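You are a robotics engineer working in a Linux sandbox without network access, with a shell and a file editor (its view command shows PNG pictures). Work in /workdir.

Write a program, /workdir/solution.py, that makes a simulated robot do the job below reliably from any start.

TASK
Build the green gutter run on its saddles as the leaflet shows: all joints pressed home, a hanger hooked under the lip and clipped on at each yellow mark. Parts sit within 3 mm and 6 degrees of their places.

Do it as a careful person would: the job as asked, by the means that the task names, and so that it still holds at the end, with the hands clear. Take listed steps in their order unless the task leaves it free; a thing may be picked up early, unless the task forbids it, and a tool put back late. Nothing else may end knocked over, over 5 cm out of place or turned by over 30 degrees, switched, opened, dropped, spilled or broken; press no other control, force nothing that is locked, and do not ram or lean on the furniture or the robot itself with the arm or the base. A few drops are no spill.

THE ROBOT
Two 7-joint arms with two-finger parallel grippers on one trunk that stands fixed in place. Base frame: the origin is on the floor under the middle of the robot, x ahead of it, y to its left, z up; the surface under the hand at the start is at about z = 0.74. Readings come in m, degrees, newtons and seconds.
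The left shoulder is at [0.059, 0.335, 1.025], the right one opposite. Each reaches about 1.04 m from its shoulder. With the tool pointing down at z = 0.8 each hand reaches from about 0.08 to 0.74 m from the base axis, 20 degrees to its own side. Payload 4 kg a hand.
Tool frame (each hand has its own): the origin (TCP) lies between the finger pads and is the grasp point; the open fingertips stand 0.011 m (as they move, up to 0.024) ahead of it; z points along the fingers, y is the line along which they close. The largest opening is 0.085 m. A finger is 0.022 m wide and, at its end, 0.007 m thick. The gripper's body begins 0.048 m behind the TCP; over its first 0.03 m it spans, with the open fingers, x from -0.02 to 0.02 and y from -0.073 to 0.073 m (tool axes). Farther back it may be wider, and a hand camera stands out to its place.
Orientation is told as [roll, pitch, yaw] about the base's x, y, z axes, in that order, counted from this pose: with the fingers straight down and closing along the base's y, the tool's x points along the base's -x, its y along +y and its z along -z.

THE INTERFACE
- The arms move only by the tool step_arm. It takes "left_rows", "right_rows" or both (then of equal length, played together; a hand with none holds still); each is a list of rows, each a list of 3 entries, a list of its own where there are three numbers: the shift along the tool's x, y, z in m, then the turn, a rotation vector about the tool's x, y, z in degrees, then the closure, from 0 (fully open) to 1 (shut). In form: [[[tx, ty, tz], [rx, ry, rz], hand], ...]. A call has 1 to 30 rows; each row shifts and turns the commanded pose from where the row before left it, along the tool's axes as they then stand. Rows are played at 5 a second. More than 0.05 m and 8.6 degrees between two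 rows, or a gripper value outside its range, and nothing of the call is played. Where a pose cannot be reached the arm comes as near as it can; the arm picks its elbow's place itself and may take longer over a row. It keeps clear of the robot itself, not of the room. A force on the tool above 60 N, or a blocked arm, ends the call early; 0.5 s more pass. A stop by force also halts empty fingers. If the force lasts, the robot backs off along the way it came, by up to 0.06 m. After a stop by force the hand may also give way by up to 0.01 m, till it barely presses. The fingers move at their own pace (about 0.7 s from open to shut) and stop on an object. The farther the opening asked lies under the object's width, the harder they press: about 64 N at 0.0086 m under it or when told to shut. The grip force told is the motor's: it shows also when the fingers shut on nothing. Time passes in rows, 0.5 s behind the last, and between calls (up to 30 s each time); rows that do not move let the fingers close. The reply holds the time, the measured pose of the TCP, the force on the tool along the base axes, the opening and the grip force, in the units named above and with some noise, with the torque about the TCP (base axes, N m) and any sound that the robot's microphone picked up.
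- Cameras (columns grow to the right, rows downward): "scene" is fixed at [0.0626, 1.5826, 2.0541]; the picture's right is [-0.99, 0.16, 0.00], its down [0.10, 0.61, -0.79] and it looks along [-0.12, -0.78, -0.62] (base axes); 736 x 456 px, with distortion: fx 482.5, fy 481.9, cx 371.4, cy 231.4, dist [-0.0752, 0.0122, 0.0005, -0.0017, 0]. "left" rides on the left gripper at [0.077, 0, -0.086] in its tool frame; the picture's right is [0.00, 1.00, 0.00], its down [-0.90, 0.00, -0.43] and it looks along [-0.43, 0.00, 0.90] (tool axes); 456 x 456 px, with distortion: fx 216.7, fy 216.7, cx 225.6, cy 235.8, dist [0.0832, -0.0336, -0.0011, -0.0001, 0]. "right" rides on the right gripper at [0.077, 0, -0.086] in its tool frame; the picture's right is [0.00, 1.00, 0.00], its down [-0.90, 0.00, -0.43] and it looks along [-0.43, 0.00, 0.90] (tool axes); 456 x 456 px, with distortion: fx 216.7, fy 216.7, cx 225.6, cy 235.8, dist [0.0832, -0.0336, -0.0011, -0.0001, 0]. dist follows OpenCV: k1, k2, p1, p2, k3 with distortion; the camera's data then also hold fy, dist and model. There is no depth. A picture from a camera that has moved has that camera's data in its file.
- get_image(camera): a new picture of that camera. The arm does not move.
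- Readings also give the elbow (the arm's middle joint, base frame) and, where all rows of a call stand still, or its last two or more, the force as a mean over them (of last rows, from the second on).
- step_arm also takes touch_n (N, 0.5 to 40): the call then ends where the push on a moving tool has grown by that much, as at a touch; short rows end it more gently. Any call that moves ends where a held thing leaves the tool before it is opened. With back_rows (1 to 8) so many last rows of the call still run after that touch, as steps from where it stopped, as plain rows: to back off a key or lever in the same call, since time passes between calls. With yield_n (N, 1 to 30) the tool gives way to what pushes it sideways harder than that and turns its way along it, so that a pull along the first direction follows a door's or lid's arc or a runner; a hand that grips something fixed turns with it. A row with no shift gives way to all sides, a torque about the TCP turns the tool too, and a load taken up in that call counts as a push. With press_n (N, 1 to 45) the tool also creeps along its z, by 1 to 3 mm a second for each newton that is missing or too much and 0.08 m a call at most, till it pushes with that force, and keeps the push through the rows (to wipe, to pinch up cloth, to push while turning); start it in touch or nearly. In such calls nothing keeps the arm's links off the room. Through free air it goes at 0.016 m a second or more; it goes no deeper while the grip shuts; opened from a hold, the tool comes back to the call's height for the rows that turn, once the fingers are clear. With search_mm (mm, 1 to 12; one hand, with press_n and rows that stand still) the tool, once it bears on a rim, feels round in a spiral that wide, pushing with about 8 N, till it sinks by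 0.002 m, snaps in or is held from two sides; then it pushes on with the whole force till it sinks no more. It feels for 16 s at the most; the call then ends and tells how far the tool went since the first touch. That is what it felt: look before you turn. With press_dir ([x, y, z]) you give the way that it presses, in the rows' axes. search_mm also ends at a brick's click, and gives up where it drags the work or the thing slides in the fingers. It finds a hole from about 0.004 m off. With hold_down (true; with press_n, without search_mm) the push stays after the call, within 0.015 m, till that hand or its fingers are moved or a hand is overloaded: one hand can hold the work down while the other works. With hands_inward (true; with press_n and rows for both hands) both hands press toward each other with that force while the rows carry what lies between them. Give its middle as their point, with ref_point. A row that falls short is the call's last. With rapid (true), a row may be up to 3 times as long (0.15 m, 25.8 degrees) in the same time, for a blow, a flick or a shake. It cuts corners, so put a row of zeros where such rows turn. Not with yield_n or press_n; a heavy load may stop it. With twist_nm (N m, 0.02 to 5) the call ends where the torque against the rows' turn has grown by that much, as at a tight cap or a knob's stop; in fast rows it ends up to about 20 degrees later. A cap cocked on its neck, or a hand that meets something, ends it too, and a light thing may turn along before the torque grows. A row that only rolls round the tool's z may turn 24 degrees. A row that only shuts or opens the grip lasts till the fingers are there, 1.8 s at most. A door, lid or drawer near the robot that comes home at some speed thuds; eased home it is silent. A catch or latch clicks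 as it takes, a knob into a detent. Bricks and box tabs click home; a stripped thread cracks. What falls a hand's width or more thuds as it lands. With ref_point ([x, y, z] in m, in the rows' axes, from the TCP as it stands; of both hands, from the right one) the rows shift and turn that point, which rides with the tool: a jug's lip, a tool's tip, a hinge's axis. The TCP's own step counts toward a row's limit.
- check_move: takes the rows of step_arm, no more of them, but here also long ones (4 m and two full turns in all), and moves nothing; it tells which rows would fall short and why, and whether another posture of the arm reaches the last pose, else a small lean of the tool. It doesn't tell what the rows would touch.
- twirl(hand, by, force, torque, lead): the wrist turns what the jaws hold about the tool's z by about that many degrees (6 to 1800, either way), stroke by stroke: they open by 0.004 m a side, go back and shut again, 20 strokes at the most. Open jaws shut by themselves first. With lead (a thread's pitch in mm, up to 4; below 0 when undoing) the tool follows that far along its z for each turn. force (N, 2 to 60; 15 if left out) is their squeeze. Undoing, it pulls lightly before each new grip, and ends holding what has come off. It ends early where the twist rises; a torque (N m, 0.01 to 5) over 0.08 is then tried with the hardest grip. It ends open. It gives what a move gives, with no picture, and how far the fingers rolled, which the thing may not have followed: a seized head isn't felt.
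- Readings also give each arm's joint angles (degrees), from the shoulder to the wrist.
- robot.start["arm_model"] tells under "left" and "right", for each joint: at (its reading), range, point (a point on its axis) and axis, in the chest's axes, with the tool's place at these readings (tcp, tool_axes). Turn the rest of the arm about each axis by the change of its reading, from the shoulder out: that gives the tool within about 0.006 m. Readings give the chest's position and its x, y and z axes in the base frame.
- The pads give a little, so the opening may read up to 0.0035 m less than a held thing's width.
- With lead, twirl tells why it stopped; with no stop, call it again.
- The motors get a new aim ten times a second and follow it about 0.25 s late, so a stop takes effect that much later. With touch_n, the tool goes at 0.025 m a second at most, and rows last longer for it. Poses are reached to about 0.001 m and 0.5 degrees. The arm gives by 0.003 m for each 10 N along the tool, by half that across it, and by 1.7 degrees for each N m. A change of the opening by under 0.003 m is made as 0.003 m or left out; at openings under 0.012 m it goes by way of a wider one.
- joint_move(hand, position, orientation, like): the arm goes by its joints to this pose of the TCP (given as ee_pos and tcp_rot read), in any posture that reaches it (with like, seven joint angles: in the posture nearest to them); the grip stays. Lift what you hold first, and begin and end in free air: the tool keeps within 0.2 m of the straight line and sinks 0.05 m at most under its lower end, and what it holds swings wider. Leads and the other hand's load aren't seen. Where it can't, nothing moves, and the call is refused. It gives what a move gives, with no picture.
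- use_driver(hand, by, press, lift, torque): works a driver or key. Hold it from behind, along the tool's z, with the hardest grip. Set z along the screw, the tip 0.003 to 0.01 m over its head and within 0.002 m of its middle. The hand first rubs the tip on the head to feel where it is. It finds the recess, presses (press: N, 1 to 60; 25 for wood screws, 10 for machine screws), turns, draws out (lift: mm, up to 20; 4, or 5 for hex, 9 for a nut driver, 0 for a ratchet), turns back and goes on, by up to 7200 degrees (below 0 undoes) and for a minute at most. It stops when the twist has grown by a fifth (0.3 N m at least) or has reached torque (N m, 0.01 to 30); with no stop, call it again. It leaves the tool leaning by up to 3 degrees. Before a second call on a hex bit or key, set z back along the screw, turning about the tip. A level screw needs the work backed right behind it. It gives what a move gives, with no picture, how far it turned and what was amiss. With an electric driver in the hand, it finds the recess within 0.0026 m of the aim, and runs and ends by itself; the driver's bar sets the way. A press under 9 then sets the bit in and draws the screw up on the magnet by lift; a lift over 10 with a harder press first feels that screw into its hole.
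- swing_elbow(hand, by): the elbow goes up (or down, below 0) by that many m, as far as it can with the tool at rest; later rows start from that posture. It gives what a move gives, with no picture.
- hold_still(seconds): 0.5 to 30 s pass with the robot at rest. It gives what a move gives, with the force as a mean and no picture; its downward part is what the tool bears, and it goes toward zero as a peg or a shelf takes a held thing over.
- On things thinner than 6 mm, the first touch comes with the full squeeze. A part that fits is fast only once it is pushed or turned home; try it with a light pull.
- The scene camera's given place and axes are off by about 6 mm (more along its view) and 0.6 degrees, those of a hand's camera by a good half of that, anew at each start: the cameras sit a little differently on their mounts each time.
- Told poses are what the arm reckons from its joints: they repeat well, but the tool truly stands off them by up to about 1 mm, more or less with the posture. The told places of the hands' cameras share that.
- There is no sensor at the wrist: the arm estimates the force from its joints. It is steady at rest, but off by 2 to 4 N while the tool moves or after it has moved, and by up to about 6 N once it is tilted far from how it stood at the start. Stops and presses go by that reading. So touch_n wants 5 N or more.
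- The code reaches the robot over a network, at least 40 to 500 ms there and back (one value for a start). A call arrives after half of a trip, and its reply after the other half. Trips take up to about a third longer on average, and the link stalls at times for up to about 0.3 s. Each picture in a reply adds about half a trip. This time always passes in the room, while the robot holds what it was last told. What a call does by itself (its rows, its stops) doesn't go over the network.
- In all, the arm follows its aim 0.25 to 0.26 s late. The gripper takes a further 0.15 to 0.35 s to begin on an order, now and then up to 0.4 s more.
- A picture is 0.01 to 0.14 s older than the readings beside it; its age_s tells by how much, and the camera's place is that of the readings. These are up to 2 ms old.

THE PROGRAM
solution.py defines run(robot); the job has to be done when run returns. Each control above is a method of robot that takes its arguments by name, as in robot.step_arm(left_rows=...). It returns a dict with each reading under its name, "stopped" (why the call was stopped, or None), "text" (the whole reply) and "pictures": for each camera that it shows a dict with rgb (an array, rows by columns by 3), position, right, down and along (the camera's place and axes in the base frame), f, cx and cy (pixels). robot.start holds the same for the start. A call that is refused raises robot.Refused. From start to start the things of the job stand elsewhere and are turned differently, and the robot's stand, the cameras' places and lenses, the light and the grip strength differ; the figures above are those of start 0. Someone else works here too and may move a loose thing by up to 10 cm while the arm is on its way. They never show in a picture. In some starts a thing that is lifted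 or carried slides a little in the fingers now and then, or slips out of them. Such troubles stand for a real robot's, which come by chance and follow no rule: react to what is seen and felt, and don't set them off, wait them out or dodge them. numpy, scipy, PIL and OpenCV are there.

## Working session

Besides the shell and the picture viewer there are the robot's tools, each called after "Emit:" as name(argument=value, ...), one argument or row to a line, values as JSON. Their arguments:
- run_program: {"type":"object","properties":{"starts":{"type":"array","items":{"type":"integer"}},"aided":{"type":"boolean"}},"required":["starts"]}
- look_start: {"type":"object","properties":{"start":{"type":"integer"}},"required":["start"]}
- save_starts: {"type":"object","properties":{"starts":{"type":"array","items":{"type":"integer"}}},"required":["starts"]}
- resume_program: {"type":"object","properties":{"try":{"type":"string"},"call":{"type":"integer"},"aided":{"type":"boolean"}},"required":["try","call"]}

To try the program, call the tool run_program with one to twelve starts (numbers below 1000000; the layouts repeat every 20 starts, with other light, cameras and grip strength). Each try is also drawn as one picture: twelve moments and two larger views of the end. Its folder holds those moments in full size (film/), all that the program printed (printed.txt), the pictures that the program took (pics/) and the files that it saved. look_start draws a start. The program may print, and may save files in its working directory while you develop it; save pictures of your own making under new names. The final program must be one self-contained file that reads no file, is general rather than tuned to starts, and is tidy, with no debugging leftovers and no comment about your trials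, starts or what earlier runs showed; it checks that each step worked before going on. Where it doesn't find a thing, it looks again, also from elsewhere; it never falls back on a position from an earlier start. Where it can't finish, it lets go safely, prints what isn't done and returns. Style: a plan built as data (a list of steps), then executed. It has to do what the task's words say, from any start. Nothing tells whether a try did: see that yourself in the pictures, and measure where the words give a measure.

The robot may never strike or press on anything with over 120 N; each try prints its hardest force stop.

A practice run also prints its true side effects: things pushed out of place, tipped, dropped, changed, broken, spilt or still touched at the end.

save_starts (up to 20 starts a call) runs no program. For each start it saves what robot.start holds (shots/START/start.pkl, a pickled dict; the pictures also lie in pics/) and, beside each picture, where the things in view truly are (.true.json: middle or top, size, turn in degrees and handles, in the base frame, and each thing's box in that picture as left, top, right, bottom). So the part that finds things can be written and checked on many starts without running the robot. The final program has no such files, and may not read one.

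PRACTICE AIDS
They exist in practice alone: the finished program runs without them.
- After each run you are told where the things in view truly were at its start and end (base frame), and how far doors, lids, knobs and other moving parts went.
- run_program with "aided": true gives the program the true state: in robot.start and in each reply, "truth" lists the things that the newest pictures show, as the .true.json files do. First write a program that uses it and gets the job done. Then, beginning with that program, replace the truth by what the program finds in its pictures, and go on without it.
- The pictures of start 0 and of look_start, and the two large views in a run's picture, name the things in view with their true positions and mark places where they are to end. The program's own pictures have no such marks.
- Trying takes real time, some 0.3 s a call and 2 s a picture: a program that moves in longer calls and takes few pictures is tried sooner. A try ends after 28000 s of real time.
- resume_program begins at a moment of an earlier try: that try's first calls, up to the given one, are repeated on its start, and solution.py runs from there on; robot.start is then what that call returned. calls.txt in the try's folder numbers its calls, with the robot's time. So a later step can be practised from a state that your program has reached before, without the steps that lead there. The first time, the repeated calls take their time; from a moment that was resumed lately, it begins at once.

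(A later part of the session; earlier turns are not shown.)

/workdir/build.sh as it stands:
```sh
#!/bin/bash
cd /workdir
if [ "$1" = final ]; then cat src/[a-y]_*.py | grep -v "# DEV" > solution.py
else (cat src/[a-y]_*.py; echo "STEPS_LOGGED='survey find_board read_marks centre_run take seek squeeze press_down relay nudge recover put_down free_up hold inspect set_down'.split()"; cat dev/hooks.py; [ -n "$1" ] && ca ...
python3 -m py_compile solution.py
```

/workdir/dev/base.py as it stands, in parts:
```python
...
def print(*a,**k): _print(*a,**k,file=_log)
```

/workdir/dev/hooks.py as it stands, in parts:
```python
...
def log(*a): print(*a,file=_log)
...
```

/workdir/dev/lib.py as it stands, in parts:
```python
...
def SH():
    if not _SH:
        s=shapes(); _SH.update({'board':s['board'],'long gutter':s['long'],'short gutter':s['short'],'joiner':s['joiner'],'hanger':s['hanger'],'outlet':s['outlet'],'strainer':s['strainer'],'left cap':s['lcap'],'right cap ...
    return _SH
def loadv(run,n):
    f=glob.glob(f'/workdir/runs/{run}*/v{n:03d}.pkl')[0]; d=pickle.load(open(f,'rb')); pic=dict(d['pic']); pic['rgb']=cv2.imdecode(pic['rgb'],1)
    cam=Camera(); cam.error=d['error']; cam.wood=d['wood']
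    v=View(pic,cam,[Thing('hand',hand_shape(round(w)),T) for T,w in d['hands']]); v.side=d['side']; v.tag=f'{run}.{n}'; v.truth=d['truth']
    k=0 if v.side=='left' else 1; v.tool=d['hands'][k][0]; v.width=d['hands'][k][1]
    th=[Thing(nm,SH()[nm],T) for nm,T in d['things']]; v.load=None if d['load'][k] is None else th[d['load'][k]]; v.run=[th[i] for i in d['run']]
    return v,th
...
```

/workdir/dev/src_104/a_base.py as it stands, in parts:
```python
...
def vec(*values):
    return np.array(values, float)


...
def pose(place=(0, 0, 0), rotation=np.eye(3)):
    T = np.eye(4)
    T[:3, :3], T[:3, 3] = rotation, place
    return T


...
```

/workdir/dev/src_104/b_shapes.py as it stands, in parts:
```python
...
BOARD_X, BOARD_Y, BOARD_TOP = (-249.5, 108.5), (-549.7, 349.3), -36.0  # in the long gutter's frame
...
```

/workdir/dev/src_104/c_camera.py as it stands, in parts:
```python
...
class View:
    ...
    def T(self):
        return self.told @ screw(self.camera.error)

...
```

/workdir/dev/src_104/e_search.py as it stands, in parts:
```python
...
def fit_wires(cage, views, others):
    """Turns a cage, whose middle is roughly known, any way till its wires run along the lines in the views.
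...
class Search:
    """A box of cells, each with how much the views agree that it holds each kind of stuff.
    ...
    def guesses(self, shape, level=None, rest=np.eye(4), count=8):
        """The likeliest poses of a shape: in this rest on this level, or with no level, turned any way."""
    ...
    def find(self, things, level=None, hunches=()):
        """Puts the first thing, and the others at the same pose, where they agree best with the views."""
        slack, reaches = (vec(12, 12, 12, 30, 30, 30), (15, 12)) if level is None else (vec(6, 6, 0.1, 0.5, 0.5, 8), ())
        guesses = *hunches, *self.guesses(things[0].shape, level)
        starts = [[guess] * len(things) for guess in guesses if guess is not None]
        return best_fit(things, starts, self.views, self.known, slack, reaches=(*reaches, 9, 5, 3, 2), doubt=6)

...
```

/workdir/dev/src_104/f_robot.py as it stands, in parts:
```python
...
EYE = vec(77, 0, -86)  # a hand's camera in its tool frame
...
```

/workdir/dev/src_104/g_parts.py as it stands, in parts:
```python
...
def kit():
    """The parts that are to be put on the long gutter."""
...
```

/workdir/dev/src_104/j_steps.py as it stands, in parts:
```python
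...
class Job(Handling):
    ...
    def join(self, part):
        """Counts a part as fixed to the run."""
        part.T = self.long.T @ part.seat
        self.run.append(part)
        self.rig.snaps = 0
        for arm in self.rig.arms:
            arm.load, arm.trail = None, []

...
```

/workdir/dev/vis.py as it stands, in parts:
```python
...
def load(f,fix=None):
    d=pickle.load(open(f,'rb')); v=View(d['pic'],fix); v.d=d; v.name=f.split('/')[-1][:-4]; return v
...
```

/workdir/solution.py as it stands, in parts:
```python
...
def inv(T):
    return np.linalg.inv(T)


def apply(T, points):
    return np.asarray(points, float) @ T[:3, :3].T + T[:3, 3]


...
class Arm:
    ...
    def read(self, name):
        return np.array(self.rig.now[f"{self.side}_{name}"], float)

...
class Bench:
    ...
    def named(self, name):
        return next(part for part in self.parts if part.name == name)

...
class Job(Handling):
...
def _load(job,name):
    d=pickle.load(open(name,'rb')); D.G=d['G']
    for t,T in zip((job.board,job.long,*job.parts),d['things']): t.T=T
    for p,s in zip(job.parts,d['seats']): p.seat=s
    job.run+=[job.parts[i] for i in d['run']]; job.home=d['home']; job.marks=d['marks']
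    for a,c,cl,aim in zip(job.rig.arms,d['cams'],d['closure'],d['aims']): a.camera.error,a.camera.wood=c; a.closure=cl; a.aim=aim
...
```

View /tmp/m.png

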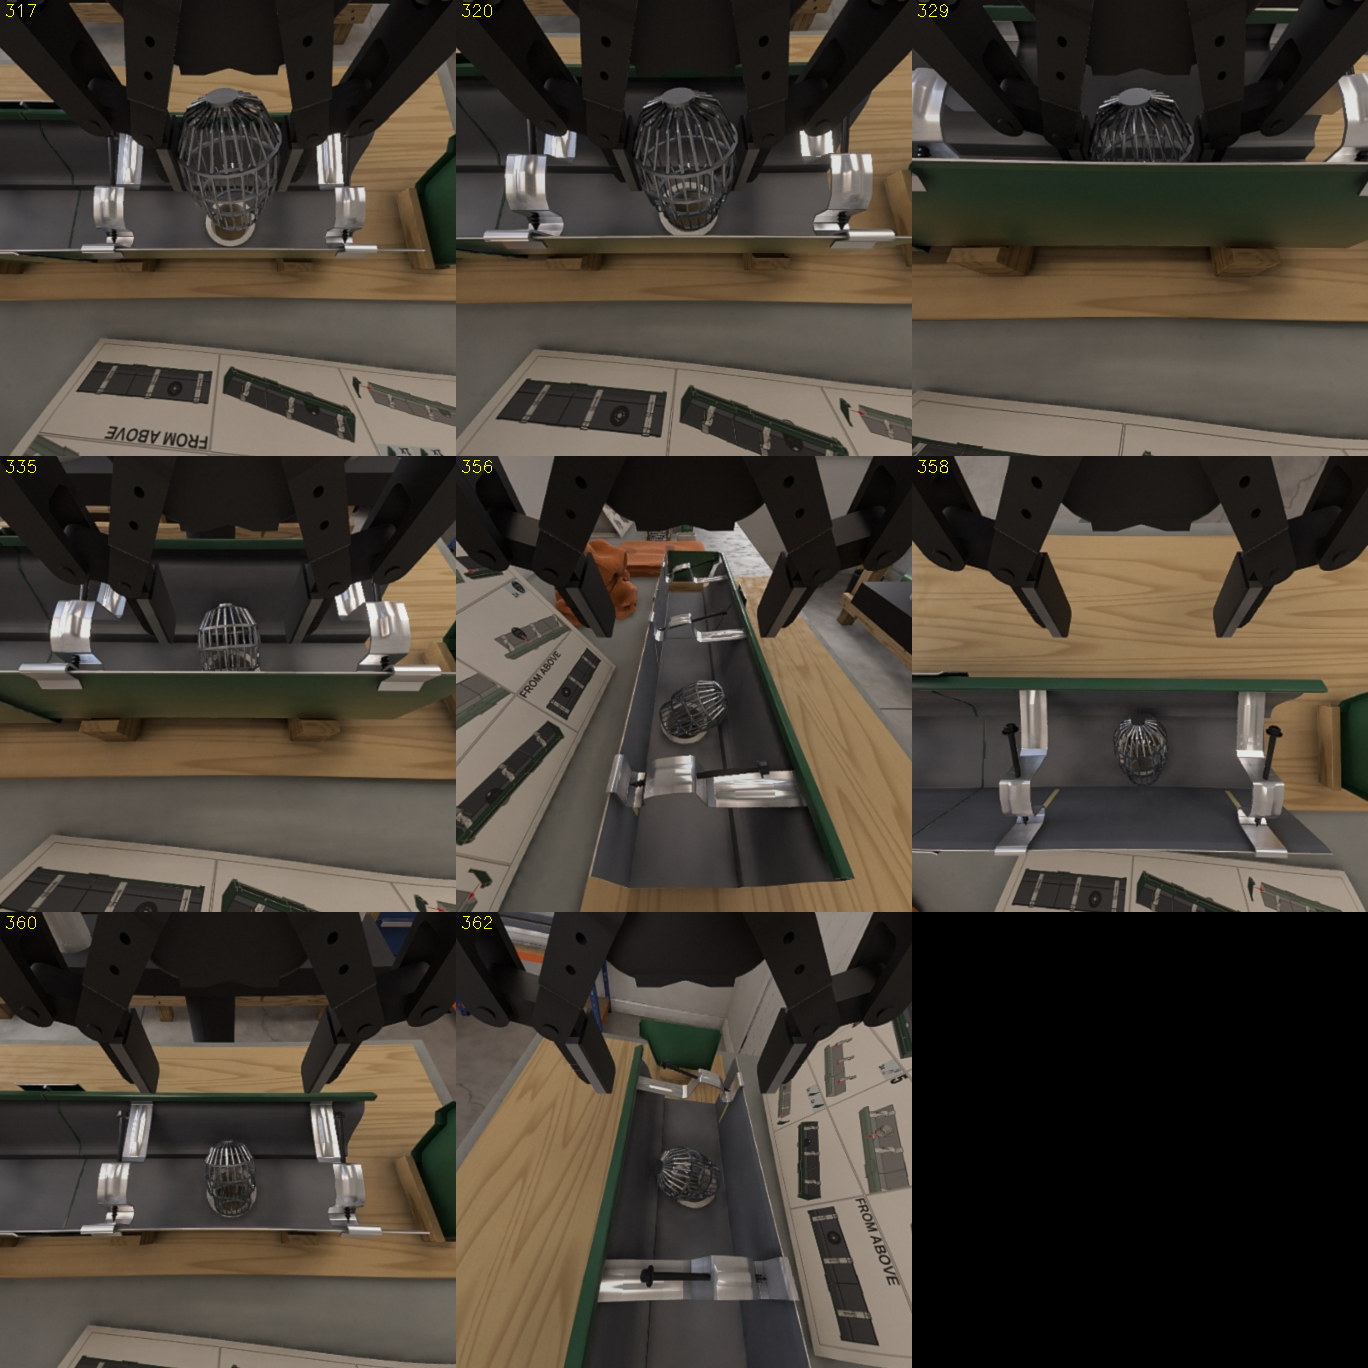

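```bash
cd /workdir && ./build.sh && cat dev/cagehand.py | head -40; cat > /tmp/t1.py <<'E'
import os,sys,glob,re,pickle
os.chdir('/tmp'); exec(open('/workdir/solution.py').read())
class R:
    Refused=Exception
    start=pickle.load(open('/workdir/shots/0/start.pkl','rb'))
job=Job(R); job.rig.now=dict(R.start); _load(job,'/workdir/runs/104_start612/s369.pkl'); p=job.named('strainer')
L=inv(job.long.T)@p.T
print('middle',apply(L,p.shape.middle),'axis',L[:3,2]*100, 'foot',L[:3,3])
d=pickle.load(open('/workdir/runs/104_start612/v362.pkl','rb'))
for u in d['truth']:
    if 'strainer' in u['name'] or 'long' in u['name']: print(u)
print(job.long.T)
E
python3 /tmp/t1.py
```

```text
exec(open('/workdir/dev/lib.py').read())
import re
SH={p.name:p.shape for p in kit()}; SH['board']=board_shape(); SH['long gutter']=gutter_shape(LONG,HOLE)
def loadv(f):
    d=pickle.load(open(f,'rb')); pic=dict(d['pic']); 
    if pic['rgb'].ndim<3: pic['rgb']=cv2.imdecode(pic['rgb'],1)
    cam=Camera(); cam.error,cam.wood=d['error'],d['wood']
    v=View(pic,cam,[Thing('hand',hand_shape(round(w)),T) for T,w in d['hands']])
    th=[Thing(n,SH[n],T) for n,T in d['things']]; k=0 if d['side']=='left' else 1
    return v,th,(th[d['load'][k]] if d['load'][k] is not None else None),d['hands'][k][0],d['truth']
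def cases():
  for f in sorted(glob.glob('runs/*/log.txt'))[::-1]:
    if int(f[5:8])<76: break
    s=open(f).read(); ns=[int(n) for n in re.findall(r'#(\d+) look \w+\n\s+follow [\d.]+ \[[^\]]*\] strainer',s)]
    for n in ns:
        if n==ns[0] or '612' in f: yield f[:-7]+'v%03d.pkl'%n
if __name__=='__main__':
  for f in cases():
    v,th,cage,tool,tr=loadv(f)
    if not tr: continue
    u=[t for t in tr if 'strainer' in t['name']]
    if not u: continue
    u=u[0]; before=cage.T; pivot=tool@at(z=8); out=[]; t=time.time()
    for tilt in (0,12,-12,24,-24):
        cage.T=pivot@turn('y',tilt)@inv(pivot)@before
        a=fit([cage],[v],th,vec(3,0.5,6,0.5,10,0.5),pivot,reaches=(9,5,3,2))
        e=cage.middle-np.array(u['centre'])*1000
        out.append((a,np.degrees(np.arccos(cage.T[2,2])),np.linalg.norm(e)))
    print(f[5:-4],'t',u['tilt'],' | '.join('%.2f t%2.0f e%2.0f'%o for o in out),'%.1f'%(time.time()-t))
middle [22.4 19.5 -4.7] axis [-84.3  -7.9  53.2] foot [ 54.2  22.5 -24.8]
{'name': 'long green gutter', 'centre': [0.673, 0.05, 0.833], 'size': [0.32, 0.128, 0.09], 'yaw': -90.0, 'tilt': 0, 'foot_top_z': [0.788, 0.878]}
{'name': 'wire leaf strainer', 'centre': [0.682, 0.069, 0.818], 'size': [0.056, 0.056, 0.075], 'yaw': -80.0, 'tilt': 58, 'foot_top_z': [0.772, 0.865]}
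[[  1.    0.    0.  673. ]
 [ -0.    1.   -0.   48.7]
 [ -0.    0.    1.  786.8]
 [  0.    0.    0.    1. ]]
```

```bash
cd /workdir && ls dev | tr '\n' ' '; grep -l fit_wires dev/*.py | head; cat dev/lib.py; grep -l "seek \['strainer'\]" runs/*/log.txt | tr '\n' ' '
```

```text
base.py c1.py cagehand.py cent.py core.py crop.py dbg.py e1.py e10.py e11.py e12.py e13.py e14.py e15.py e16.py e17.py e18.py e19.py e2.py e20.py e21.py e22.py e23.py e24.py e25.py e26.py e27.py e28.py e29.py e3.py e30.py e31.py e32.py e33.py e4.py e5.py e6.py e7.py e8.py e9.py ed.py final_096.py final_101.py fix7.pkl force.py hang.py hooks.py lg.sh lib.py lowcarry.py m1.py m2.py m3.py mkres.sh mont.py moves.py off.py opt.py plane.py reseek.py resurvey.py snaps.py src_049 src_052 src_055 src_058 src_062 src_076 src_077 src_086 src_088 src_095 src_096 src_100 src_101 src_104 st.sh sum.sh sv.py t1.py t2.py t3.py t4.py t5.py t6.py t7.py t8.py t9.py tl.py vis.py vm.py woods.py x1.py dev/final_096.py
dev/final_101.py
import glob,pickle,time,sys,os
os.chdir('/workdir')
for _f in sorted(glob.glob('/workdir/src/[a-y]_*.py')): exec(compile(open(_f).read(),_f,'exec'),globals())
np.set_printoptions(suppress=True,precision=2,linewidth=170)
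def truth(T,name): return [t for t in T if name in t['name']]
def tile(ims,cols,out='/workdir/pics/m.png'):
    h=max(i.shape[0] for i in ims);w=max(i.shape[1] for i in ims);rows=(len(ims)+cols-1)//cols
    M=np.zeros((h*rows,w*cols,3),np.uint8)
    for k,i in enumerate(ims): M[k//cols*h:k//cols*h+i.shape[0],k%cols*w:k%cols*w+i.shape[1]]=i
    cv2.imwrite(out,M)
import functools
hand_shape=functools.lru_cache(None)(hand_shape)
def shapes(): return dict(long=gutter_shape(LONG,HOLE),short=gutter_shape(SHORT),joiner=joiner_shape(),lcap=cap_shape(-1),rcap=cap_shape(1),hanger=hanger_shape(),outlet=outlet_shape(),strainer=strainer_shape(),board=board_shape())
def true_things(T,S):
    out=[]
    for t in T:
        n=t['name']; c=np.array(t['centre'])*1000; yaw=t.get('yaw',0)
        if 'long' in n: out.append(Thing('long',S['long'],pose(c)@turn('z',yaw+90)@at(0,0,-45)))
        elif 'short' in n: out.append(Thing('short',S['short'],pose(c)@turn('z',yaw)@at(0,0,-45)))
        elif 'joiner' in n: out.append(Thing('joiner',S['joiner'],pose(c)@turn('z',yaw)@at(0,0,-43)))
        elif 'left-hand' in n: out.append(Thing('lcap',S['lcap'],pose(c)@at(0,7,-43)))
        elif 'right-hand' in n: out.append(Thing('rcap',S['rcap'],pose(c)@at(0,-7,-43)))
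        elif 'hanger' in n: out.append(Thing('hanger',S['hanger'],pose(c)@turn('z',yaw+90)@at(0,0,-21)))
        elif 'outlet' in n: out.append(Thing('outlet',S['outlet'],pose(c)@at(0,0,-16.5)))
        elif 'strainer' in n: out.append(Thing('strainer',S['strainer'],pose(c)@at(0,0,-37.5)))
    return out
def handthings(hands): return [Thing('hand',hand_shape(round(w)),pose(p,R)) for p,R,w in hands]
def load_survey(f,S):
    d=pickle.load(open(f,'rb')); G=d['G']; cf=f.replace('.pkl','_cal.pkl')
    cams=pickle.load(open(cf,'rb')) if os.path.exists(cf) else {}
    views=[]; out={}
    for side in ('left','right'):
        cam=Camera(); vs=[View(v['pic'],cam,handthings(v['hands'])) for v in d['views'] if v['side']==side]
        if side in cams: cam.error,z=cams[side]
        else:
            xs,ys=np.meshgrid(np.arange(-245,105.),np.arange(-545,345.),indexing='ij'); grid=np.stack([xs+G[0],ys+G[1],0*xs],-1)
            z=calibrate(cam,vs[1:],grid,752.)
        out[side]=(cam.error,z); cam.level=z
        for i,v in enumerate(vs): v.side=side; v.tag=f'{side[0]}{i}'
        views+=vs
    pickle.dump(out,open(cf,'wb'))
    T=list(d['start'])
    for v in d['views']:
        for t in v['truth'] or []:
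            if not any(t['name']==u['name'] and t['centre']==u['centre'] for u in T): T.append(t)
    th=true_things(T,S); th.append(Thing('board',S['board'],at(round(G[0]/10)*10,G[1],788)))
    return views,th,G
PAL=np.array([(60,140,200),(0,160,0),(130,110,110),(255,200,200),(255,0,255),(255,255,255),(0,0,0),(0,255,255),(0,0,160),(70,70,70)],np.uint8)
def render(view,things,step=1):
    u,v=np.meshgrid(np.arange(0,456,step),np.arange(0,456,step)); rays=view.rays(np.stack([u,v],-1))*100
    st=np.concatenate([cast(view.T[:3,3],r,things+view.near)[0] for r in np.array_split(rays,20)])
    return st.reshape(u.shape)
def overlay(view,things,s=2,box=None,match=False,only=None,gain=1.0,edges=()):
    x0,y0,x1,y1=box or (0,0,456,456)
    im=cv2.resize((255*(view.rgb[y0:y1,x0:x1,::-1]/255)**(1/gain)).astype(np.uint8),None,fx=s,fy=s,interpolation=cv2.INTER_CUBIC)
    def dot(uv,c,r=1):
        for p in uv: cv2.circle(im,tuple(np.round(((p-(x0,y0)+0.5)*s-0.5)*8).astype(int)),int(r*8),c,-1,cv2.LINE_AA,3)
    for t in things:
        if only and t.name not in only: continue
        o=Outline(view,t,[x for x in things if x is not t])
        if not len(o.points): continue
        p=view.pixels(o.points)
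        if match:
            uv,c=o.match(np.eye(4),2); ok=(c>0.4)&(np.linalg.norm(uv-p,axis=1)<1); dot(p[ok],(0,255,255),0.6); dot(p[~ok],(0,0,255),0.6)
        else: dot(p,(0,0,255),0.6)
    for t in edges: dot(view.pixels(apply(t.T,t.shape.edge)).clip(-50,500),(255,255,0),0.5)
    cv2.putText(im,getattr(view,'tag',''),(4,16),0,0.55,(0,255,255),1)
    return im
def load_close(f,views,side=None):
    d=pickle.load(open(f,'rb')); p=np.array(d['pic']['position'])*1000
    r=d.get('read',{})
    if side is None:
        side=min(('left','right'),key=lambda s:np.linalg.norm(np.array(r[s+'_ee_pos'])*1000-p)) if 'left_ee_pos' in r else None
    v=View(d['pic'],next(v.camera for v in views if v.side==(side or 'left'))); v.side=side; v.tag=f.split('/')[-1][:-4]; v.truth=d.get('truth')
    E=np.eye(4); E[:3,:3]=np.array([[0,1,0],[-0.9026,0,-0.4305],[-0.4305,0,0.9026]]).T; E[:3,3]=(77,0,-86)
    v.tool=v.told@inv(E); v.near=[Thing('hand',hand_shape(85),v.tool)]
    return v
def around(view,t,pad=12):
    uv=view.pixels(apply(t.T,t.shape.cloud)); a=(uv.min(0)-pad).clip(0,456).astype(int); b=(uv.max(0)+pad).clip(0,456).astype(int); return (a[0],a[1],b[0],b[1])
def zoom(view,th,t,size=600,**k):
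    b=around(view,t); s=size/max(b[2]-b[0],b[3]-b[1]); return overlay(view,th,s,b,**k)
SIDE4=dict(h_s0='left',h_s1='left',h_top='left',j_top='right',j_y90='right',j_y90b='right',l_end='right',l_end2='left',l_top='left',lc_top='left',o_s1='left',o_s2='left',rc_in='right',rc_in2='right',rc_out='right',rc_top='right',s_end0='right',s_end1='right',sad_top='right',w_s='left',w_top='left')

# ---- v-files of runs
_SH={}
def SH():
    if not _SH:
        s=shapes(); _SH.update({'board':s['board'],'long gutter':s['long'],'short gutter':s['short'],'joiner':s['joiner'],'hanger':s['hanger'],'outlet':s['outlet'],'strainer':s['strainer'],'left cap':s['lcap'],'right cap':s['rcap']})
    return _SH
def loadv(run,n):
    f=glob.glob(f'/workdir/runs/{run}*/v{n:03d}.pkl')[0]; d=pickle.load(open(f,'rb')); pic=dict(d['pic']); pic['rgb']=cv2.imdecode(pic['rgb'],1)
    cam=Camera(); cam.error=d['error']; cam.wood=d['wood']
    v=View(pic,cam,[Thing('hand',hand_shape(round(w)),T) for T,w in d['hands']]); v.side=d['side']; v.tag=f'{run}.{n}'; v.truth=d['truth']
    k=0 if v.side=='left' else 1; v.tool=d['hands'][k][0]; v.width=d['hands'][k][1]
    th=[Thing(nm,SH()[nm],T) for nm,T in d['things']]; v.load=None if d['load'][k] is None else th[d['load'][k]]; v.run=[th[i] for i in d['run']]
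    return v,th
def tr(v,t):
    N={'long gutter':'long','short gutter':'short','left cap':'left-hand','right cap':'right-hand'}
    c=[u for u in v.truth or [] if N.get(t.name,t.name) in u['name']]
    return min(c,key=lambda u:np.linalg.norm(np.array(u['centre'])*1000-t.middle)) if c else None
runs/049_start24/log.txt runs/057_start12/log.txt runs/076_start200/log.txt runs/076_start301/log.txt runs/078_start302/log.txt runs/088_start333/log.txt runs/089_start340/log.txt runs/089_start341/log.txt runs/089_start343/log.txt runs/089_start344/log.txt runs/089_start345/log.txt runs/089_start347/log.txt runs/089_start348/log.txt runs/090_start333/log.txt runs/091_start333/log.txt runs/092_start333/log.txt runs/093_start333/log.txt runs/094_start333/log.txt runs/095_start343/log.txt runs/095_start344/log.txt runs/095_start348/log.txt runs/097_start400/log.txt runs/098_start415/log.txt runs/104_start510/log.txt runs/104_start600/log.txt runs/104_start612/log.txt 
```

```bash
cd /workdir && cat dev/reseek.py; cat > dev/cageseek.py <<'E'
exec(open('/workdir/dev/lib.py').read())
import re
def cases():
    for f in sorted(glob.glob('runs/*/log.txt'))[::-1]:
        if int(f[5:8])<76: break
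        s=open(f).read()
        for m in re.finditer(r"--- seek \['strainer'\].*?\n(.*?)(?=\n(?:---|!!!|===))",s,re.S):
            ns=[int(n) for n in re.findall(r'#(\d+) look',m[1])]
            for k in range(0,len(ns)-3,4): yield f[5:-8],ns[k:k+4]
def setup(run,ns):
    vs=[loadv(run+'',n) for n in ns]; views=[v for v,_ in vs]; th=vs[-1][1]
    u=next((u for v in views for u in v.truth or [] if 'strainer' in u['name']),None)
    return views,[t for t in th if t.name!='strainer'],u
if __name__=='__main__':
  for run,ns in cases():
    try: views,th,u=setup(run,ns)
    except Exception as e: print(run,ns,'skip',e); continue
    if not u: print(run,ns,'no truth'); continue
    c=np.array(u['centre'])*1000; level=th[0].T[2,3]+BOARD_TOP
    s=Search(views,th,np.r_[c[:2]-150,level-15],np.r_[c[:2]+150,level+160]); cage=SH()['strainer']
    g=s.guesses(cage)
    print(run,ns[0],c-th[1].T[:3,3],'t',u['tilt'],'guess err',[round(np.linalg.norm(apply(T,cage.middle)-c)) for T in g],flush=True)
E
timeout 550 python3 dev/cageseek.py
```

```text
exec(open('/workdir/dev/lib.py').read())
def reseek(run,ns,name,show=True):
    vs=[loadv(run,n) for n in ns]; th=vs[0][1]; views=[v for v,_ in vs]
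    part=next(p for p in kit() if p.name==name); N={'left cap':'left-hand','right cap':'right-hand','short gutter':'short'}.get(name,name)
    eye=np.mean([apply(v.T,(0,0,290)) for v in views],0)
    cands=[u for v in views for u in v.truth if N in u['name'] and not any(t.name==name and np.linalg.norm(t.middle-np.array(u['centre'])*1000)<6 for t in th)]
    u=min(cands,key=lambda u:np.linalg.norm(np.array(u['centre'])*1000-eye)); c=np.array(u['centre'])*1000
    level=th[0].T[2,3]+BOARD_TOP; t0=time.time()
    s=Search(views,th,np.r_[c[:2]-190,level-15],np.r_[c[:2]+190,level+160]); r=s.find([part])
    mid=(lambda p:(p.min(0)+p.max(0))/2)(apply(part.T,part.shape.cloud))
    print(run,name,f'{time.time()-t0:.0f}s',round(r,2),best_fit.all,'err',part.middle-c,Rot.from_matrix(part.T[:3,:3]).as_euler('xyz',degrees=True),u.get('tilt'))
    return [zoom(v,th+[part],part,380,match=True,only=[name],gain=1.3) for v in views]
if __name__=='__main__':
    a=sys.argv; tile(reseek(a[1],eval(a[2]),a[3]),4)
104_start612 298 [ 39.25 342.78   2.17] t 0 guess err [6, 8, 7, 8, 10, 6, 10, 4]
104_start612 356 [ 8.88 20.35 31.17] t 58 guess err [13, 15, 21, 15, 8, 17, 6, 6]
104_start600 286 [21.67 18.92 23.42] t 0 guess err [3, 2, 5, 5, 3, 2, 5, 3]
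104_start510 272 [-18.09 317.37   1.97] t 0 guess err [6, 7, 7, 6, 6, 7, 4, 7]
104_start510 298 [-163.27  322.75   -7.03] t 94 guess err [1, 2, 5, 2, 3, 5, 3, 4]
104_start510 328 [-166.13  281.44    1.97] t 0 guess err [8, 7, 1, 2, 6, 2, 6, 6]
104_start510 336 [-166.65  282.46    1.97] t 0 guess err [6, 5, 6, 6, 6, 4, 12, 8]
098_start415 283 [-2063.4    210.17  -759.7 ] t 94 guess err [832, 817, 753, 805, 754, 777, 808, 839]
098_start415 291 [-2063.     210.38  -759.7 ] t 94 guess err [832, 817, 753, 805, 754, 777, 808, 839]
098_start415 299 [-2063.39   210.52  -759.7 ] t 94 guess err [832, 817, 753, 805, 754, 777, 808, 839]
098_start415 308 [-2063.47   210.02  -759.7 ] t 94 guess err [832, 817, 753, 805, 754, 777, 808, 839]
098_start415 317 [-2063.37   211.19  -759.7 ] t 94 guess err [832, 817, 753, 805, 754, 777, 808, 839]
098_start415 336 [-2063.27   210.42  -759.7 ] t 94 guess err [832, 817, 753, 805, 754, 777, 808, 839]
098_start415 357 [-2063.36   210.34  -759.7 ] t 94 guess err [832, 817, 753, 805, 754, 777, 808, 839]
098_start415 365 [-2063.36   210.65  -759.7 ] t 94 guess err [832, 817, 753, 805, 754, 777, 808, 839]
098_start415 373 [-2063.49   210.27  -759.7 ] t 94 guess err [832, 817, 753, 805, 754, 777, 808, 839]
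098_start415 382 [-2063.32   209.81  -759.7 ] t 94 guess err [832, 817, 753, 805, 754, 777, 808, 839]
098_start415 391 [-2063.41   211.11  -759.7 ] t 94 guess err [832, 817, 753, 805, 754, 777, 808, 839]
098_start415 411 [-2063.33   210.43  -759.7 ] t 94 guess err [832, 817, 753, 805, 754, 777, 808, 839]
098_start415 431 [-2063.33   210.41  -759.69] t 94 guess err [832, 817, 753, 805, 754, 777, 808, 839]
098_start415 452 [-2063.39   210.35  -759.69] t 94 guess err [832, 817, 753, 805, 754, 777, 808, 839]
098_start415 490 [-2062.53   210.73  -759.69] t 94 guess err [832, 817, 753, 805, 754, 777, 808, 839]
098_start415 520 [-2062.61   210.69  -759.69] t 94 guess err [832, 817, 753, 805, 754, 777, 808, 839]
098_start415 551 [-2062.96   209.03  -759.69] t 94 guess err [832, 817, 753, 805, 754, 777, 808, 839]
098_start415 572 [-2063.05   209.12  -759.69] t 94 guess err [832, 817, 753, 805, 754, 777, 808, 839]
098_start415 592 [-2063.01   209.06  -759.69] t 94 guess err [832, 817, 753, 805, 754, 777, 808, 839]
098_start415 622 [-2062.95   209.11  -759.69] t 94 guess err [832, 817, 753, 805, 754, 777, 808, 839]
098_start415 642 [-2063.09   208.98  -759.69] t 94 guess err [832, 817, 753, 805, 754, 777, 808, 839]
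098_start415 661 [-2062.98   209.04  -759.69] t 94 guess err [832, 817, 753, 805, 754, 777, 808, 839]
098_start415 669 [-2062.86   209.13  -759.69] t 94 guess err [832, 817, 753, 805, 754, 777, 808, 839]
098_start415 677 [-2062.8    209.03  -759.69] t 94 guess err [832, 817, 753, 805, 754, 777, 808, 839]
098_start415 686 [-2062.88   208.79  -759.69] t 94 guess err [832, 817, 753, 805, 754, 777, 808, 839]
098_start415 695 [-2062.98   209.75  -759.69] t 94 guess err [832, 817, 753, 805, 754, 777, 808, 839]
097_start400 348 [22.16 20.62 22.68] t 0 guess err [1, 2, 5, 3, 3, 4, 5, 2]
095_start348 46 [-176.59  308.76    0.61] t 159 guess err [2, 1, 8, 2, 6, 7, 3, 13]
095_start348 76 [-170.67  280.69   -8.39] t 83 guess err [1, 1, 5, 4, 4, 2, 3, 3]
095_start348 104 [-167.64  193.56    0.61] t 0 guess err [7, 10, 6, 8, 8, 7, 3, 5]
095_start344 43 [-128.07  317.36   -7.16] t 83 guess err [5, 3, 2, 2, 5, 3, 3, 2]
095_start343 43 [-89.9  226.54  -7.7 ] t 94 guess err [1, 1, 3, 3, 1, 3, 3, 5]
095_start343 72 [-164.79  220.44   -7.7 ] t 83 guess err [3, 3, 2, 2, 3, 2, 2, 3]
095_start343 101 [-165.77  223.33    1.3 ] t 0 guess err [6, 6, 5, 7, 4, 6, 5, 11]
094_start333 271 [ 2.16 58.57 30.72] t 94 guess err [2, 3, 1, 4, 5, 3, 5, 7]
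094_start333 301 [20.55 32.57 31.72] t 47 guess err [17, 20, 18, 12, 19, 12, 20, 20]
094_start333 332 [20.32 32.24 31.72] t 45 guess err [17, 17, 19, 8, 17, 5, 12, 12]
093_start333 271 [ 2.16 58.57 30.72] t 94 guess err [3, 5, 3, 2, 3, 2, 8, 5]
093_start333 302 [21.87 32.64 31.72] t 52 guess err [18, 22, 23, 12, 13, 15, 13, 8]
093_start333 334 [33.62 54.4  31.72] t 98 guess err [7, 10, 1, 3, 2, 6, 5, 8]
093_start333 364 [17.89 31.31 30.72] t 63 guess err [9, 19, 12, 14, 8, 9, 7, 5]
093_start333 394 [ 32.35 -21.55  42.72] t 6 guess err [2, 5, 4, 8, 5, 4, 4, 3]
093_start333 425 [ 2.57 54.4  31.72] t 96 guess err [7, 9, 4, 9, 11, 3, 11, 11]
092_start333 271 [ 2.16 58.57 30.72] t 94 guess err [2, 5, 4, 2, 3, 5, 4, 8]
092_start333 302 [ 2.98 58.7  30.72] t 94 guess err [6, 6, 2, 5, 4, 9, 3, 4]
092_start333 332 [ 3.01 58.96 30.72] t 94 guess err [4, 3, 3, 6, 3, 5, 7, 9]
092_start333 362 [ 2.11 59.16 30.72] t 94 guess err [3, 4, 2, 5, 4, 11, 10, 7]
092_start333 392 [ 5.05 59.5  30.72] t 95 guess err [11, 4, 5, 4, 10, 6, 7, 4]
092_start333 422 [ 5.43 59.9  30.72] t 94 guess err [2, 4, 5, 3, 5, 9, 5, 5]
092_start333 451 [ 3.35 67.07 30.72] t 83 guess err [4, 6, 3, 2, 2, 6, 6, 7]
092_start333 481 [ 3.13 61.52 30.72] t 83 guess err [1, 3, 6, 6, 3, 4, 2, 4]
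092_start333 511 [ 4.07 61.71 30.72] t 83 guess err [5, 7, 1, 4, 9, 7, 7, 4]
092_start333 541 [31.02 73.73 30.72] t 83 guess err [5, 6, 8, 6, 8, 3, 7, 1]
092_start333 571 [ 6.18 62.92 30.72] t 83 guess err [7, 4, 7, 2, 5, 8, 9, 8]
091_start333 271 [ 2.16 58.57 30.72] t 94 guess err [4, 4, 2, 5, 8, 5, 5, 9]
090_start333 271 [ 2.16 58.57 30.72] t 94 guess err [6, 1, 1, 6, 7, 6, 5, 7]
090_start333 293 [ 7.07 54.46 31.72] t 99 guess err [8, 6, 11, 2, 2, 3, 5, 3]
090_start333 315 [22.14 33.67 31.72] t 50 guess err [20, 17, 10, 12, 12, 20, 22, 17]
090_start333 336 [20.09 32.57 31.72] t 49 guess err [21, 18, 15, 16, 11, 10, 30, 16]
090_start333 358 [19.91 32.81 31.72] t 49 guess err [18, 14, 24, 17, 10, 10, 18, 9]
090_start333 380 [18.25 31.62 31.72] t 50 guess err [18, 18, 13, 21, 17, 19, 7, 12]
090_start333 401 [17.09 31.79 31.72] t 53 guess err [16, 19, 15, 14, 18, 11, 16, 11]
090_start333 423 [17.18 32.09 31.72] t 55 guess err [22, 19, 18, 18, 18, 11, 13, 18]
090_start333 445 [16.62 32.1  31.72] t 55 guess err [16, 17, 12, 31, 10, 10, 11, 11]
090_start333 466 [17.12 32.41 30.72] t 57 guess err [16, 20, 12, 16, 17, 20, 8, 22]
090_start333 487 [16.36 32.42 30.72] t 57 guess err [21, 14, 17, 11, 11, 20, 11, 19]
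090_start333 516 [16.28 32.22 30.72] t 58 guess err [18, 15, 23, 18, 17, 15, 10, 13]
090_start333 538 [16.39 31.78 30.72] t 58 guess err [13, 21, 16, 7, 17, 11, 10, 19]
090_start333 559 [16.37 32.21 30.72] t 58 guess err [20, 15, 17, 18, 9, 8, 18, 13]
090_start333 580 [16.43 33.   30.72] t 59 guess err [21, 15, 22, 18, 9, 19, 20, 17]
090_start333 601 [17.55 32.48 31.72] t 59 guess err [21, 15, 18, 10, 9, 9, 16, 11]
090_start333 623 [17.28 32.41 30.72] t 59 guess err [14, 19, 6, 17, 14, 7, 8, 14]
090_start333 645 [17.46 31.82 30.72] t 60 guess err [22, 14, 13, 9, 8, 12, 16, 15]
090_start333 666 [18.41 32.4  30.72] t 60 guess err [21, 14, 13, 11, 10, 23, 12, 10]
090_start333 688 [18.45 31.71 30.72] t 60 guess err [13, 17, 10, 10, 10, 12, 18, 2]
090_start333 710 [18.53 31.97 30.72] t 60 guess err [20, 15, 9, 16, 34, 14, 10, 7]
090_start333 764 [18.42 32.03 30.72] t 60 guess err [19, 16, 7, 8, 12, 6, 17, 9]
090_start333 786 [18.49 32.15 30.72] t 60 guess err [15, 18, 14, 13, 22, 13, 9, 4]
090_start333 807 [18.56 32.16 30.72] t 60 guess err [21, 13, 19, 28, 18, 12, 13, 13]
090_start333 829 [18.58 32.34 30.72] t 60 guess err [13, 19, 23, 12, 16, 12, 14, 11]
090_start333 851 [18.41 32.32 30.72] t 61 guess err [14, 19, 16, 11, 9, 32, 9, 5]
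090_start333 873 [18.45 32.58 30.72] t 61 guess err [15, 18, 11, 10, 9, 9, 26, 15]
090_start333 895 [18.62 31.58 30.72] t 62 guess err [11, 20, 9, 6, 11, 14, 9, 10]
090_start333 917 [18.52 32.14 30.72] t 61 guess err [14, 21, 9, 15, 9, 10, 17, 10]
090_start333 939 [18.58 32.3  30.72] t 60 guess err [19, 14, 14, 24, 14, 14, 9, 9]
090_start333 961 [18.46 32.67 30.72] t 60 guess err [19, 11, 11, 13, 13, 8, 10, 18]
090_start333 989 [18.44 31.78 30.72] t 60 guess err [22, 11, 13, 17, 16, 18, 9, 32]
090_start333 1010 [18.48 32.12 30.72] t 60 guess err [13, 19, 13, 15, 11, 19, 10, 19]
090_start333 1032 [18.68 31.83 30.72] t 63 guess err [22, 12, 13, 13, 14, 19, 10, 9]
090_start333 1054 [18.11 31.95 30.72] t 63 guess err [21, 11, 9, 17, 23, 13, 8, 6]
090_start333 1075 [18.21 31.64 30.72] t 62 guess err [13, 21, 10, 25, 15, 10, 18, 8]
090_start333 1096 [18.34 32.3  30.72] t 61 guess err [12, 17, 16, 7, 7, 14, 17, 12]
090_start333 1118 [18.37 31.85 30.72] t 62 guess err [14, 16, 11, 15, 9, 5, 10, 10]
088_start333 271 [ 2.16 58.57 30.72] t 94 guess err [2, 4, 2, 5, 7, 7, 7, 6]
078_start302 286 [-189.61  285.2     1.27] t 0 guess err [8, 16, 12, 8, 10, 8, 9, 8]
076_start301 683 [-175.82  179.79    1.69] t 0 guess err [12, 11, 8, 7, 9, 6, 12, 9]
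076_start301 709 [-143.84  248.6  -759.31] t 83 guess err [847, 841, 849, 844, 847, 849, 846, 856]
076_start200 444 [-305.94 -594.07 -758.18] t 83 guess err [831, 816, 752, 804, 752, 775, 806, 837]
076_start200 452 [-305.94 -594.07 -758.18] t 83 guess err [831, 816, 752, 804, 752, 775, 806, 837]
076_start200 478 [-305.41 -594.13 -758.18] t 83 guess err [749, 741, 745, 756, 749, 750, 740, 748]
076_start200 486 [-305.06 -594.22 -758.18] t 83 guess err [831, 816, 752, 804, 752, 775, 806, 837]
076_start200 499 [-305.52 -593.88 -758.18] t 83 guess err [751, 757, 742, 747, 743, 756, 756, 747]
```

```bash
cd /workdir && cat > /tmp/t2.py <<'E'
exec(open('/workdir/dev/cageseek.py').read().replace("__name__=='__main__'","0"))
seen=set(); out=[]
for run,ns in cases():
    try: views,th,u=setup(run,ns)
    except Exception as e: continue
    if not u or u['centre'][2]<0.5: continue
    c=np.array(u['centre'])*1000; key=(*((c-th[1].T[:3,3])/4).round(),round(u['tilt']/6),run[4:])
    if key in seen: continue
    seen.add(key); level=th[0].T[2,3]+BOARD_TOP
    s=Search(views,th,np.r_[c[:2]-150,level-15],np.r_[c[:2]+150,level+160]); part=next(p for p in kit() if p.name=='strainer')
    g=s.guesses(part.shape); mids=np.array([apply(T,part.shape.middle) for T in g])
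    tried=[(s.find([part],level)+0.05,part.T)]
    lying=[T for rest,_ in part.rests[1:] for T in s.guesses(part.shape,level,rest,2)]
    tried.append((s.find([part],hunches=lying),part.T)); agree,T=max(tried,key=lambda e:e[0])
    res=[]
    for start in (T,pose(np.median(mids,0)-part.shape.middle)):
        part.T=start; e0=np.linalg.norm(part.middle-c); fit_wires(part,views,th); res.append('%2.0f>%2.0f t%3.0f s%.3f'%(e0,np.linalg.norm(part.middle-c),np.degrees(np.arccos(part.T[2,2])),fit_wires.all[0].max()/4))
    print(run[:3],run[9:],ns[0],'t%3d'%u['tilt'],'a%.2f'%agree,' | '.join(res),flush=True)
E
timeout 570 python3 /tmp/t2.py
```

```text
104 612 298 t  0 a0.83  1> 2 t  0 s0.134 |  7> 2 t  1 s0.128
104 612 356 t 58 a0.58 14> 5 t 56 s0.063 | 13> 2 t 57 s0.064
104 600 286 t  0 a0.78  1> 1 t  1 s0.135 |  3> 0 t  1 s0.132
104 510 272 t  0 a0.85  1> 2 t  1 s0.148 |  6> 2 t  0 s0.145
104 510 298 t 94 a0.60  8> 2 t 95 s0.109 |  2> 4 t 95 s0.108
104 510 328 t  0 a0.84  1> 2 t  0 s0.137 |  5> 2 t  0 s0.133
104 510 336 t  0 a0.51  2> 3 t  1 s0.065 |  6> 5 t  1 s0.065
097 400 348 t  0 a0.81  1> 1 t  1 s0.131 |  3> 1 t  2 s0.125
095 348 46 t159 a0.58  6> 2 t158 s0.107 |  4> 2 t158 s0.115
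095 348 76 t 83 a0.56  6> 2 t 83 s0.078 |  1> 1 t 83 s0.078
095 348 104 t  0 a0.79  2> 2 t  1 s0.096 |  7> 1 t  1 s0.091
095 344 43 t 83 a0.62 15> 1 t 84 s0.106 |  2> 2 t 84 s0.107
095 343 43 t 94 a0.64  3> 1 t 93 s0.122 |  1> 2 t 94 s0.121
095 343 72 t 83 a0.59  2> 3 t 83 s0.099 |  2> 2 t 83 s0.099
095 343 101 t  0 a0.85  1> 1 t  1 s0.129 |  6> 1 t  0 s0.129
094 333 271 t 94 a0.54  3> 2 t 94 s0.079 |  3> 2 t 94 s0.081
094 333 301 t 47 a0.55 26>18 t143 s0.049 | 18> 3 t 48 s0.065
093 333 302 t 52 a0.51 13> 2 t 52 s0.076 | 14> 2 t 52 s0.075
093 333 334 t 98 a0.52  8> 2 t 99 s0.065 |  5> 2 t 98 s0.067
093 333 364 t 63 a0.52  5> 4 t 63 s0.071 | 10> 4 t 63 s0.074
093 333 394 t  6 a0.74  1> 1 t  6 s0.112 |  2> 1 t  5 s0.111
093 333 425 t 96 a0.57  3> 2 t 96 s0.098 |  8> 2 t 96 s0.100
092 333 451 t 83 a0.54  6> 4 t 83 s0.069 |  4> 2 t 83 s0.071
092 333 481 t 83 a0.60  5> 1 t 83 s0.067 |  3> 2 t 83 s0.068
092 333 541 t 83 a0.61  3> 4 t 84 s0.066 |  6> 2 t 84 s0.069
092 333 571 t 83 a0.57  5> 2 t 83 s0.072 |  6> 2 t 84 s0.074
090 333 293 t 99 a0.56  2> 2 t 98 s0.074 |  4> 2 t 99 s0.075
090 333 315 t 50 a0.50 27> 2 t 50 s0.078 | 17> 2 t 50 s0.078
```

```bash
cd /workdir && cat > /tmp/t3.py <<'E'
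exec(open('/workdir/dev/cageseek.py').read().replace("__name__=='__main__'","0"))
seen=set(); n=0
for run,ns in cases():
    try: views,th,u=setup(run,ns)
    except Exception as e: continue
    level=th[0].T[2,3]+BOARD_TOP
    f=np.mean([apply(v.tool,EYE+300*vec(-0.15,0,0.99)) for v in views],0)
    c=np.array(u['centre'])*1000 if u else vec(0,0,0)
    key=(*(f/40).round(),run[4:])
    if key in seen: continue
    seen.add(key)
    s=Search(views,th,np.r_[f[:2]-190,level-15],np.r_[f[:2]+190,level+160]); part=next(p for p in kit() if p.name=='strainer')
    mids=np.array([apply(T,part.shape.middle) for T in s.guesses(part.shape)])
    near=mids[np.linalg.norm(mids-mids[0],axis=1)<35]
    part.T=pose(np.median(near,0)-part.shape.middle); fit_wires(part,views,th)
    print(run[:3],run[9:],ns[0],'off%4.0f'%np.linalg.norm((f-c)[:2]),len(near),'e%4.0f s%.3f'%(np.linalg.norm(part.middle-c),fit_wires.all[0].max()/4),end=' | ' if n%3<2 else '\n',flush=True); n+=1
E
timeout 570 python3 /tmp/t3.py
```

```text
104 612 298 off   0 8 e   2 s0.129 | 104 612 356 off  11 8 e   5 s0.064 | 104 600 286 off   2 8 e   0 s0.133
104 510 272 off   1 8 e   2 s0.144 | 104 510 298 off  29 8 e   2 s0.109 | 104 510 328 off   2 8 e   2 s0.132
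104 510 336 off 216 8 e 320 s1871373.846 | 098 415 283 off1838 8 e2162 s0.064 | 098 415 291 off1992 1 e2180 s0.035
098 415 299 off2001 8 e2229 s0.110 | 098 415 308 off2034 2 e2309 s0.020 | 098 415 317 off2089 4 e2217 s0.028
098 415 336 off2096 8 e2212 s0.018 | 098 415 520 off2088 4 e2407 s0.068 | 097 400 348 off   6 8 e   1 s0.130
095 348 46 off  76 8 e   1 s0.116 | 095 348 76 off   4 8 e   1 s0.078 | 095 348 104 off   0 8 e   2 s0.091
095 344 43 off 100 8 e   1 s0.105 | 095 343 43 off  26 8 e   1 s0.122 | 095 343 72 off   5 8 e   2 s0.099
094 333 271 off  43 8 e   1 s0.079 | 094 333 301 off  31 8 e   2 s0.070 | 093 333 364 off  26 8 e   5 s0.072
093 333 394 off  55 8 e   1 s0.109 | 093 333 425 off  82 8 e   2 s0.101 | 078 302 286 off   2 8 e   1 s0.078
076 301 683 off  65 8 e   2 s0.082 | 076 301 709 off  77 7 e 823 s0.045 | 076 200 444 off 891 5 e1100 s0.054
076 200 452 off 879 4 e1174 s0.055 | 076 200 478 off 729 8 e1034 s0.126 | 
```

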